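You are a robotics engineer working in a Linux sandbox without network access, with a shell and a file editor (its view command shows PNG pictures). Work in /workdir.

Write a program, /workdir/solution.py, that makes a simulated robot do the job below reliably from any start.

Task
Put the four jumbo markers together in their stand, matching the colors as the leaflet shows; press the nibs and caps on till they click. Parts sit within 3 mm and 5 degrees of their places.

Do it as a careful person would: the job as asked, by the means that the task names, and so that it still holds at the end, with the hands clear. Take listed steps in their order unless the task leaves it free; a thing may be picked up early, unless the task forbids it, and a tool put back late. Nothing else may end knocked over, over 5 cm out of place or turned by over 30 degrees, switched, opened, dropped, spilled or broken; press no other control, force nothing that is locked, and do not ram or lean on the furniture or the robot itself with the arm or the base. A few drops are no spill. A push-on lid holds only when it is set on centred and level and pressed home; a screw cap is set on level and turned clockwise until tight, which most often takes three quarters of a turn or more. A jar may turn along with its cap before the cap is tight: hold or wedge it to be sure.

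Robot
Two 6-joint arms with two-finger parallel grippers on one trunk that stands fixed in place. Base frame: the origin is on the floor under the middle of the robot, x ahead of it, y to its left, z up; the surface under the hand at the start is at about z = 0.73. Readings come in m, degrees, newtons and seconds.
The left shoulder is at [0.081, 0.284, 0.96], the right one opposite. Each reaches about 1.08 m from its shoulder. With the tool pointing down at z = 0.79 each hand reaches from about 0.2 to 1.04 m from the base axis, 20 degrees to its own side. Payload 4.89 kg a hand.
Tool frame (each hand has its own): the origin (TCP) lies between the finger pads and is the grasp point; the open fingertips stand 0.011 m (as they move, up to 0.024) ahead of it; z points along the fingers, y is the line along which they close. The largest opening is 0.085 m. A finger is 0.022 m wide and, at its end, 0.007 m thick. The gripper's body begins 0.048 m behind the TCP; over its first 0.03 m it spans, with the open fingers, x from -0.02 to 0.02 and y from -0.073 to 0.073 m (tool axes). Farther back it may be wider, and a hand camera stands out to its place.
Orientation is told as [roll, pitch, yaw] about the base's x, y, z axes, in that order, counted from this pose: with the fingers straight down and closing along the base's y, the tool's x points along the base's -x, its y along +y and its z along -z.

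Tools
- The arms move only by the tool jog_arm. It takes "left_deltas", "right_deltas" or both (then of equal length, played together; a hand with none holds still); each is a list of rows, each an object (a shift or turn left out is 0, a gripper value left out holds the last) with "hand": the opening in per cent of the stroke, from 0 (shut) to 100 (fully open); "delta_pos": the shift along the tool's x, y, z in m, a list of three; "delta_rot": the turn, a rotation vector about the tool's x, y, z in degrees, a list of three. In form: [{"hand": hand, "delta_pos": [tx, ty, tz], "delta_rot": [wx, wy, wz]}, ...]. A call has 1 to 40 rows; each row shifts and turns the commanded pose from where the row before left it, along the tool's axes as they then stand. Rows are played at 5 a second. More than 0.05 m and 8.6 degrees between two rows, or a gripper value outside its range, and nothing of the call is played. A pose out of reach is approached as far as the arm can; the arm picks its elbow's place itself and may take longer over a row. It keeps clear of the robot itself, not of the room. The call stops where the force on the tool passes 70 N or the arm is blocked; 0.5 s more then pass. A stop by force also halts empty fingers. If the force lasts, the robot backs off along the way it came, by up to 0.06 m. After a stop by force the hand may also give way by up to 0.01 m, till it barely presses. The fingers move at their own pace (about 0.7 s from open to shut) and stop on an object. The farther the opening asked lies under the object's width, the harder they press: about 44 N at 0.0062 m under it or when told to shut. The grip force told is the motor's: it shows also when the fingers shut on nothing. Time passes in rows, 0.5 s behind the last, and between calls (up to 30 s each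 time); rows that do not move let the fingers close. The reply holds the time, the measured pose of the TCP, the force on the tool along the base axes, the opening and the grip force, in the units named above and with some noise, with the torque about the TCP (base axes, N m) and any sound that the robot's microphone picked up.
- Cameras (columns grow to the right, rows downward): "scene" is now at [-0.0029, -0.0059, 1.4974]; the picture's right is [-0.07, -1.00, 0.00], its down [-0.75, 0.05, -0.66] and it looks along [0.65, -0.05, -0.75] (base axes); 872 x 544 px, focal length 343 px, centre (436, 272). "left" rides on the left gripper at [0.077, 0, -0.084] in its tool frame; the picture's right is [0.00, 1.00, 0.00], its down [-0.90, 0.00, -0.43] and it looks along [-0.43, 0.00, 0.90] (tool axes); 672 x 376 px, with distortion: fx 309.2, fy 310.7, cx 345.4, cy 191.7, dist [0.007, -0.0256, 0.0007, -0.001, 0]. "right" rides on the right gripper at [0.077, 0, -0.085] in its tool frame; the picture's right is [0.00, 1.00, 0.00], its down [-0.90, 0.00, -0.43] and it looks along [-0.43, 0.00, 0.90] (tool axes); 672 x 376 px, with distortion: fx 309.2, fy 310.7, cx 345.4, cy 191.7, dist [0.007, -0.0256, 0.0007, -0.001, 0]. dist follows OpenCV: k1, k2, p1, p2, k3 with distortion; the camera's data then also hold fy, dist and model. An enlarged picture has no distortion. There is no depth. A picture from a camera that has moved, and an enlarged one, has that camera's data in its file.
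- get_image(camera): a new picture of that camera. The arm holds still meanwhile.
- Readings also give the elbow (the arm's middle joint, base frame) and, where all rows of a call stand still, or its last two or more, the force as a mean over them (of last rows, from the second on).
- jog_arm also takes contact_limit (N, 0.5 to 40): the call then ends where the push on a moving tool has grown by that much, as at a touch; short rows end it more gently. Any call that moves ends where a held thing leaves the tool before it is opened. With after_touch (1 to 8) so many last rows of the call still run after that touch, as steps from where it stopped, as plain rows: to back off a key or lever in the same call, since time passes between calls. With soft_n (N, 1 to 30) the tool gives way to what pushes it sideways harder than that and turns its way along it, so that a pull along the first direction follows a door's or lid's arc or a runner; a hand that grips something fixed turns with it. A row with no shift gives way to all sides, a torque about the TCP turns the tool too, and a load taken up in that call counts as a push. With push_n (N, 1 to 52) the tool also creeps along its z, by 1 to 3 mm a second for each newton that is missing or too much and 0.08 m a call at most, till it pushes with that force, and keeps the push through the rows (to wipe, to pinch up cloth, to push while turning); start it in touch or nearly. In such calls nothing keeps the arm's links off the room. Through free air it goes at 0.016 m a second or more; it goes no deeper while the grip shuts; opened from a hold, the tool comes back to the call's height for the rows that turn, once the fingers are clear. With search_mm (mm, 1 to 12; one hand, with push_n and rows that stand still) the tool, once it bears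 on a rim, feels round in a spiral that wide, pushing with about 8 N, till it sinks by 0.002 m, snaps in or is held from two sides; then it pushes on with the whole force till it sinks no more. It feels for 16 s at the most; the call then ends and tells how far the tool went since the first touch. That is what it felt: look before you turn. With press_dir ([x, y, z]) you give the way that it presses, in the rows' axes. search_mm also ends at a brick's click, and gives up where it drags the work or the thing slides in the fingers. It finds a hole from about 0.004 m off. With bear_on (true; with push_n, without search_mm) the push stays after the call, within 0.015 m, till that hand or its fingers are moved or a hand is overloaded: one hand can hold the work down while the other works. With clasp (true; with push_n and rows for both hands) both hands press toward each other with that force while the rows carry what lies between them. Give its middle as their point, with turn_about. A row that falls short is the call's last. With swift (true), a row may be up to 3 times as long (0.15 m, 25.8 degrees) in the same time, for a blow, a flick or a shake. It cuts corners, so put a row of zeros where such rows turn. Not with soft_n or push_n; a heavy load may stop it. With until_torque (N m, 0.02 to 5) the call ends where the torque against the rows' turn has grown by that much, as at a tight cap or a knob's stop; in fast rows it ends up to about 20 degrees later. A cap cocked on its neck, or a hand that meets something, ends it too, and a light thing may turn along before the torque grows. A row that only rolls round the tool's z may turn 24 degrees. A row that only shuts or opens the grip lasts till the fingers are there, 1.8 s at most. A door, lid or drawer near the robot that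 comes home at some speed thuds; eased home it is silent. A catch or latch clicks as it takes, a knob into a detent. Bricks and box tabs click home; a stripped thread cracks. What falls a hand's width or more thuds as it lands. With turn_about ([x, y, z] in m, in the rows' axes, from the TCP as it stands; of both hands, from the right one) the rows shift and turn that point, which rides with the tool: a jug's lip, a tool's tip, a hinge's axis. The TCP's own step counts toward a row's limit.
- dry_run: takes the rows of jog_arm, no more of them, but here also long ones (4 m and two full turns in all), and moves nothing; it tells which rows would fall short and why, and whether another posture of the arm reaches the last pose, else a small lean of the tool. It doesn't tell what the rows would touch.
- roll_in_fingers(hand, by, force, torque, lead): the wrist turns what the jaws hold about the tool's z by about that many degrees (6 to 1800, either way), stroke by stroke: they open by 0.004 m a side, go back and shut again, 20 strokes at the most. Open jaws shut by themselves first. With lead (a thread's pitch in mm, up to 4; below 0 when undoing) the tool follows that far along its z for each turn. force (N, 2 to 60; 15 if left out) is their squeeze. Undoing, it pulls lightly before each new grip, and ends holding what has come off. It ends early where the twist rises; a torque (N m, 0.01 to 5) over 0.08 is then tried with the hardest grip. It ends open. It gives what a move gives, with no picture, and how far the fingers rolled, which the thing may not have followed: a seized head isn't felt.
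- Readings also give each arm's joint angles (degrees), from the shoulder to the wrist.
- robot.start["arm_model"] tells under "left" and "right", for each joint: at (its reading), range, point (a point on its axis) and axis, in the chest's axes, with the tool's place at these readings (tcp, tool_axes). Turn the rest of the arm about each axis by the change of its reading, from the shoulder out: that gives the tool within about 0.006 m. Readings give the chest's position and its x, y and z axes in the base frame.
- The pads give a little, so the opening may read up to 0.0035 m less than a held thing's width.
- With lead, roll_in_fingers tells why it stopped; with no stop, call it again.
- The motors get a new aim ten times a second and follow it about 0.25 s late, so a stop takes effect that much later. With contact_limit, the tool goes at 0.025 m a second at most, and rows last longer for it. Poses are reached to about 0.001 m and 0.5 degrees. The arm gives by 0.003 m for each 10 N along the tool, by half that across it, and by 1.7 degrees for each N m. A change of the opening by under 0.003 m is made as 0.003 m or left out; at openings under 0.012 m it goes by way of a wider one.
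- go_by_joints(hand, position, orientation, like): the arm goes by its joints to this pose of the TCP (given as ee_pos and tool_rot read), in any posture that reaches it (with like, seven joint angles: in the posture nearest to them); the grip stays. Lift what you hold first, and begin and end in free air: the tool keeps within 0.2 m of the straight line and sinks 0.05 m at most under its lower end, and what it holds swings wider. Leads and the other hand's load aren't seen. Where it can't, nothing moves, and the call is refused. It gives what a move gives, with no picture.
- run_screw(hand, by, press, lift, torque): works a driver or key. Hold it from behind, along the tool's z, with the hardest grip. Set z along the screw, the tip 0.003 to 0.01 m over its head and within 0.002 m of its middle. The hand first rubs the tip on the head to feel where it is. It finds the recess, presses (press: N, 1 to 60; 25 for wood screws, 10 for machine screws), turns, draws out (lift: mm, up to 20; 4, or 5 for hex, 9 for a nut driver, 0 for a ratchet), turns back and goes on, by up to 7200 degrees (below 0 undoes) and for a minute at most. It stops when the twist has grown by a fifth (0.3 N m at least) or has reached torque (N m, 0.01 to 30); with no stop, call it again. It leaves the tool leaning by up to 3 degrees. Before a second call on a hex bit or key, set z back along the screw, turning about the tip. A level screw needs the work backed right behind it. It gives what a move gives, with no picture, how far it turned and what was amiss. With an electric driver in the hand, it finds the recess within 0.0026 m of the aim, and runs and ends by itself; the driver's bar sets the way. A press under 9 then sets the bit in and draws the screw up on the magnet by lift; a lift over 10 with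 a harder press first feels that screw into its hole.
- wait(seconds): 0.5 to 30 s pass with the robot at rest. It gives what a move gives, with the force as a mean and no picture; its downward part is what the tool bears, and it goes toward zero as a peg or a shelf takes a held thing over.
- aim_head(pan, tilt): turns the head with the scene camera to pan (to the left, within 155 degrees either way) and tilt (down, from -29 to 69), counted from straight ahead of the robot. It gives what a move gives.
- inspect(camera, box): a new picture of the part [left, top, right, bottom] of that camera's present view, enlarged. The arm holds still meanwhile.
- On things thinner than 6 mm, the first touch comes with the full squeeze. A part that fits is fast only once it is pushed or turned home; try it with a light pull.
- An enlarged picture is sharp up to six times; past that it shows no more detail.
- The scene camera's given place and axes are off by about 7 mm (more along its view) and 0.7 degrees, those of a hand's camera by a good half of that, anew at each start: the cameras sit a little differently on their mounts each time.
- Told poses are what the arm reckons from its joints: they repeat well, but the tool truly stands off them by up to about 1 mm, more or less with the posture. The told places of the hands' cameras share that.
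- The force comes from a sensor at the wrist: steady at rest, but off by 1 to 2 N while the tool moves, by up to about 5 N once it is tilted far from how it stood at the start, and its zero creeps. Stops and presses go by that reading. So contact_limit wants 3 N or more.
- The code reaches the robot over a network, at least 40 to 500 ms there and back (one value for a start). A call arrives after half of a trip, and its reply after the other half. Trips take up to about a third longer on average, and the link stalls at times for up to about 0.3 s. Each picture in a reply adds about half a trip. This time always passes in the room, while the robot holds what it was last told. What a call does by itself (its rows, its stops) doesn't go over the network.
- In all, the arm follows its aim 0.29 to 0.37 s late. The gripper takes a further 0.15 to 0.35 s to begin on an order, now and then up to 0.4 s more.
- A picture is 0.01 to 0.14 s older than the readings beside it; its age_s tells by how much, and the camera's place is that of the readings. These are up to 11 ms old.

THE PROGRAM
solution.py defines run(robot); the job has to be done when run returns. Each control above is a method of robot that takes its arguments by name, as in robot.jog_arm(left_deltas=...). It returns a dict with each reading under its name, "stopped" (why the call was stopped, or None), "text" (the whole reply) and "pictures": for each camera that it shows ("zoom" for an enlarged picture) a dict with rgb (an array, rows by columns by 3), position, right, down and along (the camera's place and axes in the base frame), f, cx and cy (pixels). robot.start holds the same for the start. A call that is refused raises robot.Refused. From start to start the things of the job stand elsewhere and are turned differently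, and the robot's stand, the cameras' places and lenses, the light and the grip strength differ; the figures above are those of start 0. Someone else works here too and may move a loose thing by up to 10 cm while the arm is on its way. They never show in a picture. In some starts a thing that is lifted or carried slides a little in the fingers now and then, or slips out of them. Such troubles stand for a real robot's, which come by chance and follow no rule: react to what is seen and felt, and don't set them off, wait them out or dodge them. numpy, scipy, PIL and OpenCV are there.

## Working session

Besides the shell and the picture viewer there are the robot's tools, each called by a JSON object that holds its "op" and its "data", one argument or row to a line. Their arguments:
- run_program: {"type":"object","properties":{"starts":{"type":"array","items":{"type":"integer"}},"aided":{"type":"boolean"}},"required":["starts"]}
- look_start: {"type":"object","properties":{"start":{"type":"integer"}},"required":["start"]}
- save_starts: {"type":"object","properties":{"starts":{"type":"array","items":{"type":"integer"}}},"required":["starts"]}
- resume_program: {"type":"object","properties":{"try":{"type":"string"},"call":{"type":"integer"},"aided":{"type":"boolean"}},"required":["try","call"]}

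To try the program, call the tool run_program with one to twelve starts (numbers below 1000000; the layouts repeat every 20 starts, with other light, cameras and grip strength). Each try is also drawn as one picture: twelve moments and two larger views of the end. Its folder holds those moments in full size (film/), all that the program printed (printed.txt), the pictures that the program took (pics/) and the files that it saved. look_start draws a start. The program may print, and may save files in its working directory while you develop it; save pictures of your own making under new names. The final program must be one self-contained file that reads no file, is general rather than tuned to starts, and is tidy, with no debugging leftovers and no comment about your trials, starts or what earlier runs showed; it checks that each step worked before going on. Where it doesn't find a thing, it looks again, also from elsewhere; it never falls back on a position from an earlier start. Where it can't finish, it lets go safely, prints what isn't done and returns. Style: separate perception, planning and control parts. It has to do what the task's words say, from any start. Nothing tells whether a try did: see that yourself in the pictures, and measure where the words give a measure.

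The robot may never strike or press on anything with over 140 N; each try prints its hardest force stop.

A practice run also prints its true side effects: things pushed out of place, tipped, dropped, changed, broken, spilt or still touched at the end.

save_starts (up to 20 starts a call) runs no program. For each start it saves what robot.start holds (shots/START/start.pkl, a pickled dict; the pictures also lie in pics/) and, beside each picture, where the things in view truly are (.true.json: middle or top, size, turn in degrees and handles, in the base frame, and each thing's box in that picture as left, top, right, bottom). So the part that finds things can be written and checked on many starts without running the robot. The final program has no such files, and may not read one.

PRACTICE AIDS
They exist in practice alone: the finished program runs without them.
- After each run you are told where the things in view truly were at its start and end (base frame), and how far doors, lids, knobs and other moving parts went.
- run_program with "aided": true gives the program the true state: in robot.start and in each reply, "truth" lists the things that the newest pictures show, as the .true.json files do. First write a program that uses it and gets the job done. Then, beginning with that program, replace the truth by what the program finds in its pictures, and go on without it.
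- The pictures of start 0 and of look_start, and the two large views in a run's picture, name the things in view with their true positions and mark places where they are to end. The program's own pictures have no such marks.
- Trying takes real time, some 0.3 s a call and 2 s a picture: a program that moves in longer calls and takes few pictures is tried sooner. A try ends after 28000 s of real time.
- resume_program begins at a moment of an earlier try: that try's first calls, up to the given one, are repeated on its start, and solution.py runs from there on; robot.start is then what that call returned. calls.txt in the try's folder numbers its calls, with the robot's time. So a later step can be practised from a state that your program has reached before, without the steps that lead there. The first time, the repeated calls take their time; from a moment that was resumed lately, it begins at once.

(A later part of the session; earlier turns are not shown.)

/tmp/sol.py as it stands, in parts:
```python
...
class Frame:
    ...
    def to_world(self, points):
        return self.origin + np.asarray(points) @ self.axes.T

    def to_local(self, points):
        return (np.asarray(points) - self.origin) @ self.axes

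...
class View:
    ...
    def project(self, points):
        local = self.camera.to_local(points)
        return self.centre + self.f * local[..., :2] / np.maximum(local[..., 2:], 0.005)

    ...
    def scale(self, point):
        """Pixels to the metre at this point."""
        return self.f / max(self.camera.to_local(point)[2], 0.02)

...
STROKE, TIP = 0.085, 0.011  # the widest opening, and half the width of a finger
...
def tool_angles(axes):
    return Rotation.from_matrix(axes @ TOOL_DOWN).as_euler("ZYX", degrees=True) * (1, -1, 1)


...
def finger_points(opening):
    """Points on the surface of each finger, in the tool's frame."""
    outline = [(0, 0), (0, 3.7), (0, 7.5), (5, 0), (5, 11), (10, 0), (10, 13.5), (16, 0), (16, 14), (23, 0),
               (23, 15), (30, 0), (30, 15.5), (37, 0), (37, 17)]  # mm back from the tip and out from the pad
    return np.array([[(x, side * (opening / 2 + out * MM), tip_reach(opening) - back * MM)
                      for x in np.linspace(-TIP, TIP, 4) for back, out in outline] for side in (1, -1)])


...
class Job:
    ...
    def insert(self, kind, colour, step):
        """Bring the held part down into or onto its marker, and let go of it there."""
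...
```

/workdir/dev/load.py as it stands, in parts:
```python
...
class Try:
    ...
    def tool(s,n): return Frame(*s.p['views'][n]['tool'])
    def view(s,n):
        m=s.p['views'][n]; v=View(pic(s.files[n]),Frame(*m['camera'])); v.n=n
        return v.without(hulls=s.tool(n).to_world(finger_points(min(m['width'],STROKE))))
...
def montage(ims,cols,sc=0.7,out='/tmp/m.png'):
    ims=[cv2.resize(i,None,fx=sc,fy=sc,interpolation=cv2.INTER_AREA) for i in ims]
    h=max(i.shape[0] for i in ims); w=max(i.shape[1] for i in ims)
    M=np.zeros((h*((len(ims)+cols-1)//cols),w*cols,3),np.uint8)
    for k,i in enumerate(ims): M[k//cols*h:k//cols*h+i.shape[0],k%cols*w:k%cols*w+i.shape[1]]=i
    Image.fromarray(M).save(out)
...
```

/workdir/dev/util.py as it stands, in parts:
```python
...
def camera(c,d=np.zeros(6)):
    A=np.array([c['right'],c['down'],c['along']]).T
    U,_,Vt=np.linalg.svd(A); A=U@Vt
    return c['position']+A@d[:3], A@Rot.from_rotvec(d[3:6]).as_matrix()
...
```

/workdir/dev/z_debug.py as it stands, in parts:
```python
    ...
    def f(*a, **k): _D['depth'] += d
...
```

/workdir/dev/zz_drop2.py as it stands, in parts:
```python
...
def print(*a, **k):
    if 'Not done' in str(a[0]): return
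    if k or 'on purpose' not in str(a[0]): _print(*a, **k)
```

View /tmp/m.png

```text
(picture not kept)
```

```bash
cd /workdir; cat src/d_plan.py
```

```text
# ======================================================================================
# Planning
# ======================================================================================

STROKE, TIP = 0.085, 0.011  # the widest opening, and half the width of a finger
TOOL_DOWN = np.diag([-1.0, 1.0, -1.0])
TRAVEL_ROOM, GRASP_ROOM = 12 * MM, 1.2 * MM
GOOD_BITE, LEAST_BITE = 3.5 * MM, 1.5 * MM
PLAYS = (14 * MM, 9 * MM, 5.5 * MM)  # how much wider than a part the fingers open, the roomiest first
ROLLS, DRAGS = np.arange(0.004, 0.033, 0.004), np.geomspace(0.025, 0.33, 8)  # how far a part may be nudged


class Board:
    """The board with its stand and racks, the clutter around it, and the parts last seen on it."""

    def __init__(self, frame, slots, heights):
        self.slots = slots
        self.place(frame)
        free = heights[..., None] <= np.arange(0, WALL + CELL, CELL)
        free[-1, :, 0] = False
        self.room = (ndimage.distance_transform_edt(free) - 0.5) * CELL
        self.covered = ndimage.binary_erosion(heights > 0, iterations=3, border_value=1)
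        self.leaflet = None  # the two ends of its foot, once a hand's camera has shown them
        self.done = dict.fromkeys(COLOURS, 0)  # how many parts each marker has
        self.loose = {}  # (name, colour): Sighting

    def place(self, frame):
        self.frame, self.yaw = frame, azimuth(frame.axes[:, 0])
        self.markers = {colour: Pose(frame.to_world([0, y, 0]), UP) for colour, y in self.slots.items()}

    def level(self, height):
        return self.frame.origin[2] + height

    def floor(self, point, margin):
        """The level of what lies under this point, with everything grown by the margin."""
        x, y, _ = self.frame.to_local(point)
        return next(box[4] for box in (STAND, *RACKS, MAT, TABLE)
                    if max(box[0] - x, x - box[1], box[2] - y, y - box[3]) < margin)

    def nearest_hole(self, point):
        """The bottom of the rack's hole that is nearest to this point."""
        holes = self.frame.to_world([(RACK_X, y, MAT_LEVEL) for y in ROW])
        return holes[np.linalg.norm(holes - point, axis=1).argmin()]

    def in_rack(self, pose):
        return pose.axis[2] > 0.95 and np.linalg.norm(pose.foot - self.nearest_hole(pose.foot)) < 0.01

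    def has_room(self, kind, pose):
        """Whether a part could be here without cutting through the stand, a rack or a marker."""
        spine = pose.at(np.linspace(kind.radius, kind.length - kind.radius, 12)[:, None])
        return self.in_rack(pose) or Obstacles(self, self.loose).clearance(spine, np.zeros(12)) > 0

    def cells(self, points):
        return np.clip((self.frame.to_local(points) - (*MAP_LOW, TABLE_LEVEL)) / CELL, 0, np.array(self.room.shape) - 1)

    def leaflet_gaps(self, points):
        """How far the points are in front of the leaflet's face, and how far beyond its nearer side."""
        if self.leaflet is None:
            return np.ones((2, len(points)))
        way, offsets = self.leaflet[1] - self.leaflet[0], points - self.leaflet.mean(axis=0)
        face = sight_line(azimuth(way) + 90, LEAFLET_LEAN)
        return offsets @ face - MM, np.abs(offsets @ unit(way)) - np.linalg.norm(way) / 2

    def is_cluttered(self, point):
        row, column, _ = np.round(self.cells(point)).astype(int)
        return self.covered[row, column] or self.frame.to_local(point)[0] < MAP_LOW[0] - 0.07

    def still_loose(self, colour):
        return STEPS[self.done[colour]:]

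    def marker_solids(self, without=()):
        return [(marker_pieces(self.done[colour]), pose) for colour, pose in self.markers.items()
                if colour not in without]

    def forget_around(self, point):
        self.loose = {key: part for key, part in self.loose.items() if np.linalg.norm(part.pose.foot - point) > 0.1}

    def neighbours(self, part):
        """The other parts that lie close beside this one, the nearest first."""
        def spine(sighting):
            return sighting.pose.at(np.linspace(0, KINDS[sighting.name].length, 8)[:, None])
        gaps = {key: np.linalg.norm(spine(other)[:, None] - spine(part), axis=2).min()
                for key, other in self.loose.items() if other is not part and not self.in_rack(other.pose)}
        return [key for key in sorted(gaps, key=gaps.get) if gaps[key] < 0.05]

    def hands_for(self, point):
        """The hands that may work at this point, the nearer first."""
        y = self.frame.to_local(point)[1]
        return sorted((hand for hand, side in HANDS.items() if side * y > -0.12), key=lambda hand: -HANDS[hand] * y)


class Obstacles:
    """Everything on the table as boxes, cylinders, the leaflet and the clutter map, but for the things left out.

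    The map is coarse: it holds for the fingertips only if `strict`, and never in front of the leaflet.
    """

    def __init__(self, board, without=(), strict=False):
        self.board, self.strict = board, strict
        grown = np.array([-1, 1, -1, 1, 0]) * MM
        boxes = np.array([TABLE] + [grown + box for box in (MAT, STAND, *STOPS, *RACKS)])
        self.low = np.column_stack([boxes[:, [0, 2]], np.full(len(boxes), -1.0)])
        self.high = boxes[:, [1, 3, 4]]
        peg = [(True, [(0, PEG_RADIUS / MM), (PEG_HEIGHT / MM, PEG_RADIUS / MM)])]
        solids = [(peg, Pose(board.frame.to_world([PEG_X, y, MAT_LEVEL]), UP)) for y in ROW]
        solids += [(KINDS[part.name].pieces, part.pose) for key, part in board.loose.items() if key not in without]
        solids += board.marker_solids(without)
        rods = [(pose.at((c[0][0] + c[-1][0]) / 2 * MM), pose.axis, (c[-1][0] - c[0][0]) / 2 * MM,
                 (max(r for _, r in c) + 1) * MM) for pieces, pose in solids for _, c in pieces]
        self.middles, self.axes, self.halves, self.radii = map(np.array, zip(*rods))

    def clearance(self, centres, radii):
        """The least gap between these spheres and anything else."""
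        local = self.board.frame.to_local(centres)[:, None]
        out = np.maximum(self.low - local, local - self.high)
        boxes = np.linalg.norm(np.maximum(out, 0), axis=2) + np.minimum(out.max(axis=2), 0)
        along = centres @ self.axes.T - (self.middles * self.axes).sum(axis=1)
        squares = (centres ** 2).sum(axis=1)[:, None] - 2 * centres @ self.middles.T + (self.middles ** 2).sum(axis=1)
        across = np.sqrt(np.maximum(squares - along ** 2, 0)) - self.radii
        along = np.abs(along) - self.halves
        rods = np.hypot(np.maximum(across, 0), np.maximum(along, 0)) + np.minimum(np.maximum(across, along), 0)
        clutter = ndimage.map_coordinates(self.board.room, self.board.cells(centres).T, order=1, mode="nearest")
        before, beside = self.board.leaflet_gaps(centres)
        clutter += (radii < 0.008) * np.where(beside < 0, 1, 0 if self.strict else 2 * CELL)
        gaps = [boxes.min(axis=1), rods.min(axis=1), np.maximum(before, beside), clutter]
        return (np.min(gaps, axis=0) - radii).min()


def tool_axes(yaw, tilt=0.0, roll=0.0):
    """Fingers down, then tilted (above 0 the camera's side goes down) and turned about the vertical."""
    return turn("ZYX", [yaw, -tilt, roll]) @ TOOL_DOWN


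def tool_angles(axes):
    return Rotation.from_matrix(axes @ TOOL_DOWN).as_euler("ZYX", degrees=True) * (1, -1, 1)


def tip_reach(opening):
    """How far the fingertips stand ahead of the TCP: they swing forward as they close."""
    return np.sqrt(0.0575 ** 2 - (opening / 2 - 0.0057) ** 2) - 0.033


def finger_points(opening):
    """Points on the surface of each finger, in the tool's frame."""
    outline = [(0, 0), (0, 3.7), (0, 7.5), (5, 0), (5, 11), (10, 0), (10, 13.5), (16, 0), (16, 14), (23, 0),
               (23, 15), (30, 0), (30, 15.5), (37, 0), (37, 17)]  # mm back from the tip and out from the pad
    return np.array([[(x, side * (opening / 2 + out * MM), tip_reach(opening) - back * MM)
                      for x in np.linspace(-TIP, TIP, 4) for back, out in outline] for side in (1, -1)])


def hand_spheres(opening, load=None):
    """The gripper, and the (kind, pose) that it holds, as rows of x, y, z, radius in the tool's frame."""
    tip, inner = tip_reach(opening), opening / 2
    spheres = [(*point, 0) for point in finger_points(opening).reshape(-1, 3)]
    spheres += [(x, side * (inner + 0.018), tip - back, 0.015) for side in (1, -1)
                for x in (-0.007, 0.007) for back in (0.05, 0.062)]
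    spheres += [(0, side * 0.045, z, 0.022) for side in (1, -1) for z in (-0.06, -0.08)]
    spheres += [(0, 0, z, 0.044) for z in (-0.09, -0.115, -0.14, -0.17, -0.2)]
    spheres += [(0.083, 0, -0.096, 0.024), (0.055, 0, -0.115, 0.022)]  # the camera and its bracket
    spheres += [(-0.04, 0, z, 0.032) for z in (-0.097, -0.123)]
    if load:
        kind, pose = load
        spheres += [(*pose.at(h), kind.radius) for h in np.linspace(0.5 * kind.radius, kind.length - kind.radius, 6)]
    return np.array(spheres, float)


def arm_posture(hand, tool):
    """The yaw that the arm's joints add up to, and its links as spheres; None where it can't get there."""
    side, pointing = HANDS[hand], tool.axes[:, 2]
    base, wrist = np.array([0.06, 0.42 * side, 0.96]), tool.origin - 0.242 * pointing
    radius = np.linalg.norm((wrist - base)[:2])
    if radius < 0.17:
        return None
    yaw = azimuth(wrist - base) + side * np.degrees(np.arcsin(0.134 / radius))
    outward = side * heading(yaw + 90)
    link = unit(np.cross(pointing, heading(yaw + 90)))
    knuckle = wrist - 0.1 * link
    forearm = knuckle + 0.134 * outward
    span = np.linalg.norm(forearm - base)
    twist = np.degrees(np.arctan2(-link @ tool.axes[:, 1], -link @ tool.axes[:, 0]))
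    if not 0.165 < span < 0.805 or abs(twist) > 172 or (forearm - base) @ heading(yaw) < 0.04:
        return None
    along = (span ** 2 + 0.425 ** 2 - 0.392 ** 2) / (2 * span)
    way = (forearm - base) / span
    elbow = base + along * way + np.sqrt(0.425 ** 2 - along ** 2) * np.cross(way, heading(yaw + 90))
    centres = [wrist, wrist - 0.025 * pointing, knuckle, (knuckle + forearm) / 2, *np.linspace(forearm, elbow, 6)]
    return yaw + twist, np.column_stack([centres, np.full(len(centres), 0.066)])


def clearance(hand, tool, spheres, obstacles):
    """The least gap between the arm with its hand and anything else; far below 0 if out of reach."""
    posture = arm_posture(hand, tool)
    if posture is None:
        return -1.0
    centres = np.concatenate([tool.to_world(spheres[:, :3]), posture[1][:, :3]])
    return obstacles.clearance(centres, np.concatenate([spheres[:, 3], posture[1][:, 3]]))


def line(hand, start, goal, step, swing):
    """Frames from just after start to goal; a wide turn goes the way round that the wrist allows."""
    first, last = (np.array([*tool.origin, *tool_angles(tool.axes)]) for tool in (start, goal))
    change, postures = last - first, [arm_posture(hand, tool) for tool in (start, goal)]
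    joints = postures[1][0] - postures[0][0] if all(postures) and abs(wrap(change[3])) > 10 else 0.0
    change[3] = joints + wrap(change[3] - joints)
    count = int(np.ceil(max(np.linalg.norm(change[:3]) / step, np.linalg.norm(change[3:]) / swing, 1)))
    return [Frame(x[:3], tool_axes(*x[3:])) for x in np.linspace(first, first + change, count + 1)[1:]]


def is_clear(hand, start, corners, spheres, obstacles):
    """Whether the way through these corners keeps its distance, as far as its two ends allow."""
    tight = [clearance(hand, tool, spheres, obstacles) for tool in (start, corners[-1])]
    for a, b in zip([start] + corners, corners):
        for tool in line(hand, a, b, 0.015, 6):
            allowed = [gap + 0.15 * np.linalg.norm(tool.origin - end.origin)
                       for gap, end in zip(tight, (start, corners[-1]))]
            if clearance(hand, tool, spheres, obstacles) < min(TRAVEL_ROOM, *allowed) - MM:
                return False
    return tight[1] > 0


def routes(hand, start, goal, spheres, obstacles):
    """Free ways from start to goal as lists of corners: straight, or up, across and down."""
    def over(tool, z, upright):
        return Frame(np.array([*tool.origin[:2], z]), tool_axes(tool_angles(tool.axes)[0]) if upright else tool.axes)

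    high, ways = max(start.origin[2], goal.origin[2]), [[goal]]
    for rise, upright in itertools.product((0, 0.03, 0.06, 0.1, 0.15, 0.22), (False, True)):
        corners = [over(tool, high + rise, upright) for tool in (start, goal) if high + rise - tool.origin[2] > 0.005]
        ways += [corners + [goal]] if corners and (rise or not upright) else []
    return (way for way in ways if is_clear(hand, start, way, spheres, obstacles))


@dataclass
class Grasp:
    """A way to take a part, told relative to the part so that it can follow a better measurement."""
    kind: Kind
    width: float  # of the part between the pads
    play: float  # how much wider the fingers open
    height: float  # of the point on the part's axis that the pads take
    depth: float  # how far below that point they reach
    yaw: float  # from the part's own azimuth; for a standing part, from the base's x
    tilt: float = 0.0
    roll: float = 0.0
    aside: float = 0.0  # level, across the line along which the fingers close

    @property
    def opening(self):
        return self.width + self.play

    def tool(self, pose):
        standing = abs(pose.axis[2]) > 0.9
        yaw = self.yaw + (0 if standing else azimuth(pose.axis))
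        lowest = np.array([TIP * np.clip(self.tilt / 20, -1, 1), 0, tip_reach(self.width)])
        axes, beside = tool_axes(yaw, self.tilt, self.roll), np.array([self.aside, 0, self.depth])
        return Frame(pose.at(self.height) - axes @ (lowest + beside @ tool_axes(0, self.tilt)), axes)

    def ready(self, pose):
        """Where the hand waits above the part."""
        above = max(pose.foot[2], pose.at(self.kind.length)[2]) - pose.at(self.height)[2]
        return self.tool(pose).shifted(UP * max(0.045, above + 0.03))

    def held(self, pose, tool):
        """The part's pose in the tool's frame, once the pads have centred it."""
        pose = pose.moved_by(tool.inverse())
        axis = unit(pose.axis * ((0, 1, 0) if abs(pose.axis[1]) > 0.7 else (1, 0, 1)))
        return Pose(pose.at(self.height) * (1, 0, 1) - self.height * axis, axis)

    def bite(self, pose):
        """How long a piece of the part's widest section lies well within the pads; a poor bite squeezes it out."""
        x, _, z = self.tool(pose).to_local(pose.at(np.arange(*self.kind.widest, MM)[:, None])).T
        rim = self.width / 10
        return np.sum((np.abs(x) < TIP - rim) & (z < tip_reach(self.width) - rim)) * MM

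    def is_free(self, hand, pose, obstacles):
        tool, spheres = self.tool(pose), hand_spheres(self.opening)
        return all(clearance(hand, tool.shifted(UP * rise), spheres, obstacles) > GRASP_ROOM
                   for rise in (0, 0.005, 0.012, 0.02, 0.03, 0.045))


def direct_grasps(kind, pose, board):
    """Grasps from which the part can be set upright on its marker, the best first."""
    width, lean = 2 * kind.radius, angle_between(pose.axis, UP)
    if pose.axis[2] > 0.9:
        return [Grasp(kind, width, play, max(kind.grip, 0.014), 0.01, board.yaw + yaw)
                for play in PLAYS for yaw in (0, 30, -30, 60, -60, 90, -90)]
    return [Grasp(kind, width, play, kind.grip, kind.radius - 2 * MM, yaw, hold - lean)
            for play in PLAYS for yaw in (0, 6, -6) for hold in (45, 55, 35, 62) if abs(hold - lean) < 60]


def other_grasps(kind, pose, board):
    """Grasps that only serve to lay the part down where there is more room, the best first."""
    width, depth = 2 * kind.radius, kind.radius - 2 * MM
    if abs(pose.axis[2]) > 0.9:
        return [Grasp(kind, width, play, kind.length / 2, 0.008, board.yaw + yaw, tilt)
                for play in PLAYS for tilt in (-55, 35) for yaw in range(-120, 121, 30)]
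    heights = np.interp((0.5, 0.25, 0.75, 0, 1), (0, 1), kind.widest)
    sides = [Grasp(kind, width, play, height, depth - abs(roll) / 57 * (width + play + 0.012) / 2, yaw, tilt, roll)
             for rolls in ((0,), (7, -7), (13, -13)) for height in heights for play in PLAYS
             for tilt in (0, -25, 25, -45) for roll in rolls for yaw in (0, 180)]
    ends = [Grasp(kind, kind.length, play, kind.length / 2, depth, yaw, tilt, aside=aside * MM)
            for tilt in (0, -12, 12, -25, 25, -45) for play in PLAYS for yaw in (90, -90)
            for aside in np.array([0, 4, -4]) + np.clip(0.45 * tilt, -9, 9)
            if kind.length + play < STROKE]
    return sides + ends


def tool_for(held, goal, yaw):
    """The tool frame that brings a part held so (in the tool's frame) to the goal pose."""
    in_hand = np.degrees(np.arctan2(-held.axis[0], -held.axis[2]))
    wanted = np.degrees(np.arctan2(goal.axis @ heading(yaw), goal.axis[2]))
    axes = tool_axes(yaw, wrap(in_hand - wanted) if abs(held.axis[1]) < 0.7 else 0)
    axes = Rotation.align_vectors([goal.axis], [axes @ held.axis])[0].as_matrix() @ axes
    return Frame(goal.foot - axes @ held.foot, axes)


def seating_yaws(hand, kind, held, colour, board):
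    """The yaws with which a part held so can be brought down on its marker."""
    obstacles, spheres = Obstacles(board, [colour]), hand_spheres(2 * kind.radius + PLAYS[0])
    for yaw in board.yaw - HANDS[hand] * np.array([0, 20, -20, 40, -40, 60]):
        tool = tool_for(held, Pose(board.markers[colour].at(kind.seat), UP), yaw)
        if all(clearance(hand, tool.shifted(UP * rise), spheres, obstacles) > 3 * MM for rise in (0, 0.04, 0.1)):
            yield yaw


def lay_downs(hand, grasp, held, board):
    """Tool frames that lay a held part on a free spot of the mat, where it can be taken anew."""
    kind, obstacles, spheres = grasp.kind, Obstacles(board), hand_spheres(grasp.opening)
    for y, way in itertools.product((0.22, 0.15, 0.29, 0.08, 0.0), (0, -45, 45, -90, 90)):
        axis = heading(board.yaw + way)
        middle = board.frame.to_world([-0.125, y * HANDS[hand], MAT_LEVEL + kind.radius])
        pose = Pose(middle - axis * kind.length / 2, axis)
        spine = pose.at(np.linspace(0, kind.length, 8)[:, None]) + 0.012 * UP
        if obstacles.clearance(spine, np.zeros(8)) < kind.radius + 0.011:
            continue
        if not direct_grasps(kind, pose, board)[0].is_free(hand, pose, obstacles):
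            continue
        for rise, yaw in itertools.product((0, 3 * MM, 6 * MM), (0, 180)):
            tool = tool_for(held, pose, azimuth(axis) + yaw).shifted(UP * rise)
            if angle_between(tool.axes[:, 2], -UP) < 62 and clearance(hand, tool, spheres, obstacles) > 0:
                yield tool
                break


def pick_plans(part, board, strict=True):
    """(hand, grasp, whether it leads straight to the marker) for a loose part, the best first."""
    kind, obstacles = KINDS[part.name], Obstacles(board, [(part.name, part.colour)], strict)
    for direct, grasps in ((True, direct_grasps), (False, other_grasps)):
        for hand, grasp in itertools.product(board.hands_for(part.pose.at(kind.grip)), grasps(kind, part.pose, board)):
            firm = direct or grasp.bite(part.pose) > (GOOD_BITE if strict else LEAST_BITE)
            if firm and grasp.is_free(hand, part.pose, obstacles):
                held = grasp.held(part.pose, grasp.tool(part.pose))
                onward = (seating_yaws(hand, kind, held, part.colour, board) if direct
                          else lay_downs(hand, grasp, held, board))
                if next(onward, None) is not None:
                    yield hand, grasp, direct


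@dataclass
class Nudge:
    """Moving a lying part with the fingertips bearing on its top: rolling it aside, or dragging it along."""
    kind: Kind
    side: float  # where the tips overhang it and it rolls to: 1 is to the left of its axis, -1 to the right
    aside: float = 0.0
    along: float = 0.0

    @property
    def opening(self):
        return max(np.ptp(self.kind.widest) - 0.035, 0)

    def way(self, pose):
        return self.side * heading(azimuth(pose.axis) + 90)

    def result(self, pose):
        return Pose(pose.foot + self.aside * self.way(pose) + self.along * heading(azimuth(pose.axis)), pose.axis)

    def strokes(self, pose, yaw):
        """(tool, shift) for each stroke. A rolling part goes half as far as the tips, and makes room for them."""
        way, axes, gone = self.way(pose), tool_axes(azimuth(pose.axis) + yaw), 0.0
        top = pose.at(np.mean(self.kind.widest)) + (self.kind.radius + tip_reach(self.opening)) * UP
        while gone < self.aside + MM:
            behind = min(self.kind.radius + gone, 2 * TIP) - 1.5 * MM
            tool = Frame(top + (gone + TIP - behind) * way, axes)
            advance = min(behind - 1.5 * MM, self.aside + 2 * MM - gone)
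            yield tool, self.result(pose).foot - pose.foot if self.along else 2 * advance * way
            gone += advance


def nudge_plans(part, board, asides=ROLLS, alongs=DRAGS):
    """(hand, nudge, yaw) that bring a lying part to where it can be taken: rolls first, then drags."""
    kind, pose, key = KINDS[part.name], part.pose, (part.name, part.colour)
    heights, left = np.linspace(*kind.widest, 9)[:, None], heading(azimuth(pose.axis) + 90)
    strict, obstacles = Obstacles(board, [key], strict=True), Obstacles(board, [key])

    def openness(side):
        return strict.clearance(pose.at(heights) + 0.01 * (side * left + UP), np.zeros(9))

    def is_unhindered(nudge):
        spine = nudge.result(pose).at(heights)
        same_floor = board.floor(spine[4], -5 * MM) == board.floor(pose.at(heights[4]), 0)
        return same_floor and obstacles.clearance(spine, np.zeros(9)) > kind.radius - 3 * MM

    def has_room(hand, nudge, yaw):
        tools = (tool.shifted(share * shift) for tool, shift in nudge.strokes(pose, yaw)
                 for share in np.linspace(0, 1, 9))
        least = -2 * MM if abs(nudge.side) == 1 else MM  # tips that keep to one side miss what touches the other
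        return all(clearance(hand, tool, hand_spheres(nudge.opening), obstacles) > least for tool in tools)

    def frees_it(nudge):
        moved = Sighting(*key, nudge.result(pose), 0)
        return any(pick_plans(moved, board)) or nudge.along and any(nudge_plans(moved, board, ROLLS[1::2], ()))

    sides = sorted((1, -1), key=lambda side: -openness(side))
    rolls = [[Nudge(kind, side, aside=aside) for aside in asides] for side in sides]
    drags = [[Nudge(kind, 0, along=sign * along) for along in alongs] for sign in (1, -1)]
    nudges = [nudge for series in rolls + drags for nudge in itertools.takewhile(is_unhindered, series)]
    for nudge in sorted(nudges, key=lambda nudge: abs(nudge.along)) if abs(pose.axis[2]) < 0.1 else ():
        variants = [replace(nudge, side=side) for side in (0, 0.5, -0.5, sides[0])] if nudge.along else [nudge]
        ways = [way for way in itertools.product(board.hands_for(pose.foot), variants, (90, -90)) if has_room(*way)]
        if ways and frees_it(nudge):
            yield from ways


def put_last(count, plans):
    """The same plans, with so many of the first ones put last."""
    first = list(itertools.islice(plans, count))
    return itertools.chain(plans, first[::-1])


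def press_yaws(hand, point, opening, colour, board):
    """The yaws with which the fingertips can bear down on this point of a marker."""
    obstacles, spheres = Obstacles(board, [colour]), hand_spheres(opening)
    for yaw in board.yaw - HANDS[hand] * np.array([0, 30, -30, 60, 90]):
        tool = Frame(point + UP * tip_reach(opening), tool_axes(yaw))
        if all(clearance(hand, tool.shifted(UP * rise), spheres, obstacles) > 3 * MM for rise in (-0.008, 0.04)):
            yield yaw


def is_framed(points, half_width):
    """Whether a hand's camera has these points (in its frame) in a wide enough view, clear of the open fingers."""
    right, down = (points[:, :2] / np.maximum(points[:, 2:], 0.01)).T
    centred = abs(right.mean()) < min(0.6, 1 - half_width) and 0.56 * half_width - 0.58 < down.mean() < 0.25
    return centred and np.all((np.abs(down) < 0.55) & ((down < 0.12) | (np.abs(right) < 0.27)))


def viewpoints(hand, now, mount, points, ways, distance, width, obstacles):
    """Tool frames from which the hand's camera sees so wide a patch around the points, from one of these directions."""
    spheres, yaw, middle = hand_spheres(STROKE), tool_angles(now.axes)[0], points.mean(axis=0)
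    for way in ways:
        if obstacles.clearance(middle + way * np.linspace(0.004, distance, 40)[:, None], np.zeros(40)) < 4 * MM:
            continue
        options, eye = [], middle + distance * way
        for angles in itertools.product(obstacles.board.yaw + np.arange(-120, 121, 15), range(-45, 46, 15)):
            axes = tool_axes(*angles)
            camera = Frame(eye, axes @ mount.axes)
            if is_framed(camera.to_local(points), width / distance / 2):
                squint = 1 + way @ camera.axes[:, 2]
                effort = abs(angles[0] - yaw) + 0.5 * abs(angles[0]) + abs(angles[1]) + 60 * squint
                options.append((effort, Frame(eye - axes @ mount.origin, axes)))
        for _, tool in sorted(options, key=lambda option: option[0])[:12]:
            if clearance(hand, tool, spheres, obstacles) > TRAVEL_ROOM:
                yield tool
```

```bash
cd /workdir; cat > dev/t42.py <<'E'
from load import *
T=Try('/workdir/runs/049_start449'); b=T.board
ims=[]
P=b.frame.to_world([.077,.47,-.036])
for n in (21,320,323,327,471,474,487,490,496):
    v=T.view(n); print(n,b.frame.to_local(v.camera.origin)*1000,tool_angles(T.tool(n).axes))
    u=v.project(P); s=v.scale(P)*0.12
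    M=np.array([[200/s,0,200-u[0]*200/s],[0,200/s,200-u[1]*200/s]])
    im=cv2.warpAffine(np.clip(v.rgb,0,255).astype(np.uint8),M,(400,400),flags=cv2.INTER_CUBIC); cv2.putText(im,str(n),(5,20),0,0.6,(255,0,0),2); ims.append(im)
montage(ims,3,0.9)
E
python dev/t42.py; ls runs/049_start449; cat runs/049_start449/calls.txt | sed -n 318,330p | cut -c1-150
```

```text
21 [-44.2 250.3 416.9] [  0.1 -15.    0. ]
320 [-49.4 390.2 101.3] [ 0.2 29.7  0. ]
323 [218.8 428.3 101.6] [120.2  15.    0.2]
327 [  7.4 442.1 111.7] [18.5  0.2 -0.1]
471 [-62.5 265.8 418.5] [-30.4 -15.1  -0. ]
474 [-152.5   95.3  417.6] [-29.8 -15.1   0.1]
487 [ 76.4 347.5 417.6] [  0.  -15.   -0.1]
490 [-134.6  494.3  418.4] [-14.6 -15.1   0. ]
496 [128.1 516.4 418.8] [-30.1 -15.   -0.1]
calls.txt
dbg.pkl
film
film.png
log.txt
o_0021_seen.jpg
o_0038_seen.jpg
o_0044_ready.jpg
o_0053_held.jpg
o_0053_target.jpg
o_0055_target.jpg
o_0073_seating.jpg
o_0076_seating.jpg
o_0080_ready.jpg
o_0089_held.jpg
o_0089_target.jpg
o_0091_target.jpg
o_0110_seating.jpg
o_0113_seating.jpg
o_0117_ready.jpg
o_0125_held.jpg
o_0125_target.jpg
o_0127_target.jpg
o_0147_seating.jpg
o_0150_seating.jpg
o_0154_ready.jpg
o_0161_held.jpg
o_0161_target.jpg
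o_0163_target.jpg
o_0183_seating.jpg
o_0186_seating.jpg
o_0192_ready.jpg
o_0201_held.jpg
o_0201_target.jpg
o_0203_target.jpg
o_0217_seating.jpg
o_0220_seating.jpg
o_0224_ready.jpg
o_0233_held.jpg
o_0233_target.jpg
o_0235_target.jpg
o_0250_seating.jpg
o_0253_seating.jpg
o_0257_ready.jpg
o_0266_held.jpg
o_0266_target.jpg
o_0268_target.jpg
o_0282_seating.jpg
o_0285_seating.jpg
o_0289_ready.jpg
o_0296_held.jpg
o_0296_target.jpg
o_0298_target.jpg
o_0312_seating.jpg
o_0315_seating.jpg
o_0320_orient.jpg
o_0320_seen.jpg
o_0323_orient.jpg
o_0323_seen.jpg
o_0327_ready.jpg
o_0332_orient.jpg
o_0332_seen.jpg
o_0335_orient.jpg
o_0335_seen.jpg
o_0339_ready.jpg
o_0348_held.jpg
o_0348_target.jpg
o_0350_target.jpg
o_0368_seating.jpg
o_0371_seating.jpg
o_0374_orient.jpg
o_0374_seen.jpg
o_0377_orient.jpg
o_0377_seen.jpg
o_0381_ready.jpg
o_0390_held.jpg
o_0390_target.jpg
o_0392_target.jpg
o_0417_seating.jpg
o_0420_seating.jpg
o_0423_orient.jpg
o_0423_seen.jpg
o_0426_orient.jpg
o_0426_seen.jpg
o_0430_ready.jpg
o_0439_held.jpg
o_0439_target.jpg
o_0441_target.jpg
o_0459_seating.jpg
o_0462_seating.jpg
o_0465_seating.jpg
o_0468_seating.jpg
o_0471_seen.jpg
o_0474_seen.jpg
o_0479_seen.jpg
o_0482_seen.jpg
o_0487_seen.jpg
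o_0490_seen.jpg
o_0493_seen.jpg
o_0496_seen.jpg
o_0501_seen.jpg
o_0504_seen.jpg
o_0507_seen.jpg
o_0510_seen.jpg
o_0514_seating.jpg
o_0517_seating.jpg
o_0520_seen.jpg
o_0523_seen.jpg
o_0528_seen.jpg
o_0531_seen.jpg
o_0536_seen.jpg
o_0539_seen.jpg
o_0542_seen.jpg
o_0545_seen.jpg
o_0550_seen.jpg
o_0553_seen.jpg
o_0556_seen.jpg
o_0559_seen.jpg
o_0563_seating.jpg
o_0566_seating.jpg
o_0569_seen.jpg
o_0572_seen.jpg
o_0577_seen.jpg
o_0580_seen.jpg
o_0585_seen.jpg
o_0588_seen.jpg
o_0591_seen.jpg
o_0594_seen.jpg
o_0599_seen.jpg
o_0602_seen.jpg
o_0605_seen.jpg
o_0608_seen.jpg
o_0612_seating.jpg
o_0615_seating.jpg
o_0618_seen.jpg
o_0621_seen.jpg
o_0626_seen.jpg
o_0629_seen.jpg
o_0634_seen.jpg
o_0637_seen.jpg
o_0640_seen.jpg
o_0643_seen.jpg
o_0648_seen.jpg
o_0651_seen.jpg
o_0654_seen.jpg
o_0657_seen.jpg
o_0661_seating.jpg
o_0664_seating.jpg
o_0667_seen.jpg
o_0670_seen.jpg
o_0675_seen.jpg
o_0678_seen.jpg
o_0683_seen.jpg
o_0686_seen.jpg
o_0689_seen.jpg
o_0692_seen.jpg
o_0697_seen.jpg
o_0700_seen.jpg
o_0703_seen.jpg
o_0706_seen.jpg
o_0710_seating.jpg
o_0713_seating.jpg
o_0716_seen.jpg
o_0719_seen.jpg
o_0724_seen.jpg
o_0727_seen.jpg
o_0732_seen.jpg
o_0735_seen.jpg
o_0738_seen.jpg
o_0741_seen.jpg
o_0746_seen.jpg
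o_0749_seen.jpg
o_0752_seen.jpg
o_0755_seen.jpg
o_0759_seating.jpg
o_0762_seating.jpg
o_0765_seen.jpg
o_0768_seen.jpg
o_0773_seen.jpg
o_0776_seen.jpg
o_0781_seen.jpg
o_0784_seen.jpg
o_0787_seen.jpg
o_0790_seen.jpg
o_0795_seen.jpg
o_0798_seen.jpg
o_0801_seen.jpg
o_0804_seen.jpg
o_0808_orient.jpg
o_0808_seen.jpg
o_0811_orient.jpg
o_0811_seen.jpg
o_0815_ready.jpg
o_0824_held.jpg
o_0824_target.jpg
o_0826_target.jpg
o_0844_seating.jpg
o_0847_seating.jpg
o_0850_orient.jpg
o_0850_seen.jpg
o_0853_orient.jpg
o_0853_seen.jpg
o_0857_ready.jpg
o_0866_held.jpg
o_0866_target.jpg
o_0868_target.jpg
o_0891_seating.jpg
o_0894_seating.jpg
o_0897_orient.jpg
o_0897_seen.jpg
o_0900_orient.jpg
o_0900_seen.jpg
o_0904_ready.jpg
o_0913_held.jpg
o_0913_target.jpg
o_0915_target.jpg
o_0935_seating.jpg
o_0938_seating.jpg
pics
printed.txt
solution.py
318 547.8 s dry_run
319 551.5 s jog_arm
320 551.8 s inspect
321 552.5 s dry_run
322 557.3 s jog_arm
323 557.7 s inspect
324 560.4 s dry_run
325 563.2 s jog_arm
326 567.5 s jog_arm
327 567.8 s inspect
328 571.1 s jog_arm
329 572.0 s dry_run
330 577.0 s jog_arm
```

View /tmp/m.png

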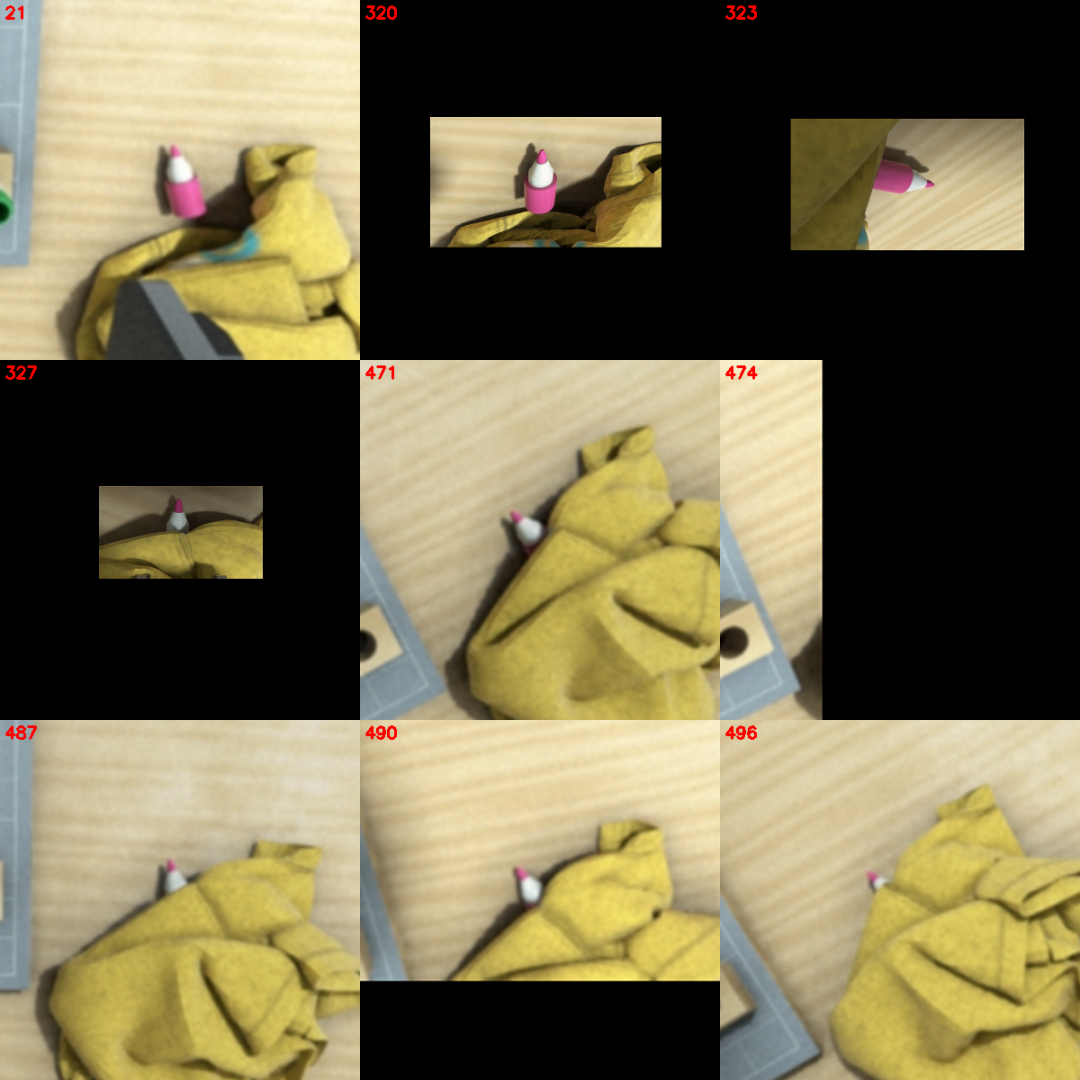

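```bash
cd /workdir; ls runs/049_start449/film; ls runs/049_start449/pics | sed -n 1,12p | tr '\n' ' '; python - <<'E'
import sys; sys.path.insert(0,'/workdir/dev')
from load import *
T=Try('/workdir/runs/049_start449'); b=T.board
for n in (320,323,327):
    t=T.tool(n); fp=b.frame.to_local(t.to_world(finger_points(STROKE if n<327 else .034)))*1000
    print(n,'tcp',b.frame.to_local(t.origin)*1000,'lowest',[f[f[:,2].argmin()] for f in fp], T.files[n])
H=T.heights; r=np.arange(20,50); c=np.arange(125,160)
print('   ',''.join('%3d'%((-0.9+k*.01)*100) for k in c))
for i in r: print('%3d'%round((-0.18+i*.01)*100),''.join('%3d'%min(99,round(H[i,k]*100)) for k in c))
ims=[np.clip(T.view(n).rgb,0,255).astype(np.uint8) for n in (320,323,327,471)]
montage(ims,2,0.95)
E
```

```text
00_0s.png
01_45s.png
02_97s.png
03_156s.png
04_248s.png
05_382s.png
06_530s.png
07_699s.png
08_866s.png
09_1069s.png
10_1319s.png
11_1577s.png
000_left.json 000_left.png 000_right.json 000_right.png 000_scene.json 000_scene.png 004_scene.json 004_scene.png 005_zoom.json 005_zoom.png 011_zoom.json 011_zoom.png 320 tcp [ 68.6 394.9  67.3] lowest [array([ 64.6, 437.4,  52.2]), array([ 64.6, 352.4,  52.2])] /workdir/runs/049_start449/pics/365_zoom.png
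323 tcp [161.6 517.2  38.8] lowest [array([128.7, 489.1,  25.3]), array([208.7, 535.5,  25. ])] /workdir/runs/049_start449/pics/368_zoom.png
327 tcp [ 87.6 473.5  24. ] lowest [array([ 69.6, 493.2,   0.6]), array([ 82.6, 453.9,   0.6])] /workdir/runs/049_start449/pics/373_zoom.png
     35 36 37 38 39 40 41 42 43 44 45 46 47 48 49 50 50 51 52 53 54 55 56 57 59 60 61 62 63 64 65 66 67 68 69
  2   0  0  0  0  0  0  0  0  0  0  0  0  0  0  0  0  0  0  0  0  0  0  0  0  0  0  0  0  0  0  0  0  0 90 90
  3   0  0  0  0  0  0  0  0  0  0  0  0  0  0  0  0  0  0  0  0  0  0  0  0  0  0  0  0  0  0  0  0  0 90 90
  4   0  0  0  0  0  0  0  0  0  0  0  0  0  0  0  0  0  0  0  0  0  0  0  0  0  0  0  0  0  0  0  0  0 90 90
  5   0  0  0  0  0  0  0  0  0  0  0  0  0  0  0  0  0  0  0  0  0  0  0  0  0  0  0  0  0  0  0  0  0 90 90
  6   0  0  0  0  0  0  0  0  0  0  0  0  0  0  0  0  0  0  0  0  0  0  0  0  0  0  0  0  0  0  0  0  0 90 90
  7   0  0  0  0  0  0  0  0  0  0  0  0  0  0  0  0  0  2  2  2  0  0  0  0  0  0  0  0  0  0  0  0  0 90 90
  8   0  0  0  0  0  0  0  0  0  0  0  0  0  0  0  0  0  2  3  2  2  0  0  0  0  0  0  0  0  0  0  0  0 90 90
  9   0  0  0  0  0  0  0  0  0  0  0  0  0  0  0  0  0  2  3  3  2  0  0  0  0  0  0  0  0  0  0  0  0 90 90
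 10   0  0  0  0  0  0  0  0  0  0  0  0  0  0  0  0  0  2  3  3  2  0  0  0  0  0  0  0  0  0  0  0  0 90 90
 11   0  0  0  0  0  0  0  0  0  0  0  0  0  0  0  0  0  2  3  3  2  2  0  0  0  0  0  0  0  0  0  0  0 90 90
 12   0  0  0  0  0  0  0  0  0  0  0  0  0  0  0  0  0  2  3  4  3  2  0  0  0  0  0  0  0  0  0  0  0 90 90
 13   0  0  0  0  0  0  0  0  0  2  2  2  2  2  2  2  2  2  3  4  3  2  0  0  0  0  0  0  0  0  0  0  0 90 90
 14   0  0  0  0  0  0  0  0  2  2  3  3  3  3  3  3  3  3  4  5  3  2  2  0  0  0  0  0  0  0  0  0  0 90 90
 15   0  0  0  0  0  0  0  2  2  3  4  4  4  4  4  4  4  5  5  5  4  3  2  2  0  0  0  0  2  2  2  2  2 90 90
 16   0  0  0  0  0  0  0  2  3  4  5  6  6  6  6  6  6  6  7  6  5  4  3  2  2  2  0  0  4  4  4  4  4 90 90
 17   0  0  0  0  0  0  2  2  3  5  6  7  7  7  7  7  7  7  7  7  6  5  4  3  3  2  2  0  6  6  6  6  6 90 90
 18   0  0  0  0  0  0  2  3  4  5  7  7  7  7  7  7  7  7  7  7  7  6  5  5  4  3  2  0  8  8  8  8  8 90 90
 19   0  0  0  0  0  0  2  3  4  6  7  7  7  7  7  7  7  7  7  7  7  7  7  6  4  3  2  0 11 11 11 11 11 90 90
 20   0  0  0  0  0  0  2  3  4  6  7  7  7  7  7  7  7  7  7  7  7  7  7  5  4  3  2  0 12 12 12 12 12 90 90
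 21   0  0  0  0  0  0  2  3  4  6  7  7  7  7  7  7  7  7  7  7  7  7  6  5  3  2  2  0 14 14 14 14 14 90 90
 22   0  0  0  0  0  0  2  3  4  6  7  7  7  7  7  7  7  7  7  7  7  7  6  4  3  2  0  0 16 16 16 16 16 90 90
 23   0  0  0  0  0  0  2  3  4  5  6  6  6  7  7  7  7  7  7  7  7  7  6  4  3  2  0  0 18 18 18 18 18 90 90
 24   0  0  0  0  0  0  2  2  3  4  4  4  5  5  6  7  7  7  6  6  6  6  6  4  3  2  0  0 20 20 20 20 20 90 90
 25   0  0  0  0  0  0  0  2  3  3  3  3  3  4  5  5  6  5  5  4  4  4  4  4  3  2  0  0 22 22 22 22 22 90 90
 26   0  0  0  0  0  0  0  2  2  2  2  2  2  3  3  4  4  4  3  3  3  3  3  3  3  2  0  0 24 24 24 24 24 90 90
 27   0  0  0  0  0  0  0  0  0  0  0  0  2  2  2  3  3  3  2  2  2  2  2  2  3  2  0  0 26 26 26 26 26 90 90
 28   0  0  0  0  0  0  0  0  0  0  0  0  0  0  2  2  2  2  2  0  0  0  0  2  2  2  0  0 28 28 28 28 28 90 90
 29   0  0  0  0  0  0  0  0  0  0  0  0  0  0  0  0  0  0  0  0  0  0  0  0  0  0  0  0 30 30 30 30 30 90 90
 30   0  0  0  0  0  0  0  0  0  0  0  0  0  0  0  0  0  0  0  0  0  0  0  0  0  0  0  0 32 32 32 32 32 90 90
 31   0  0  0  0  0  0  0  0  0  0  0  0  0  0  0  0  0  0  0  0  0  0  0  0  0  0  0  0 34 34 34 34 34 90 90
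```

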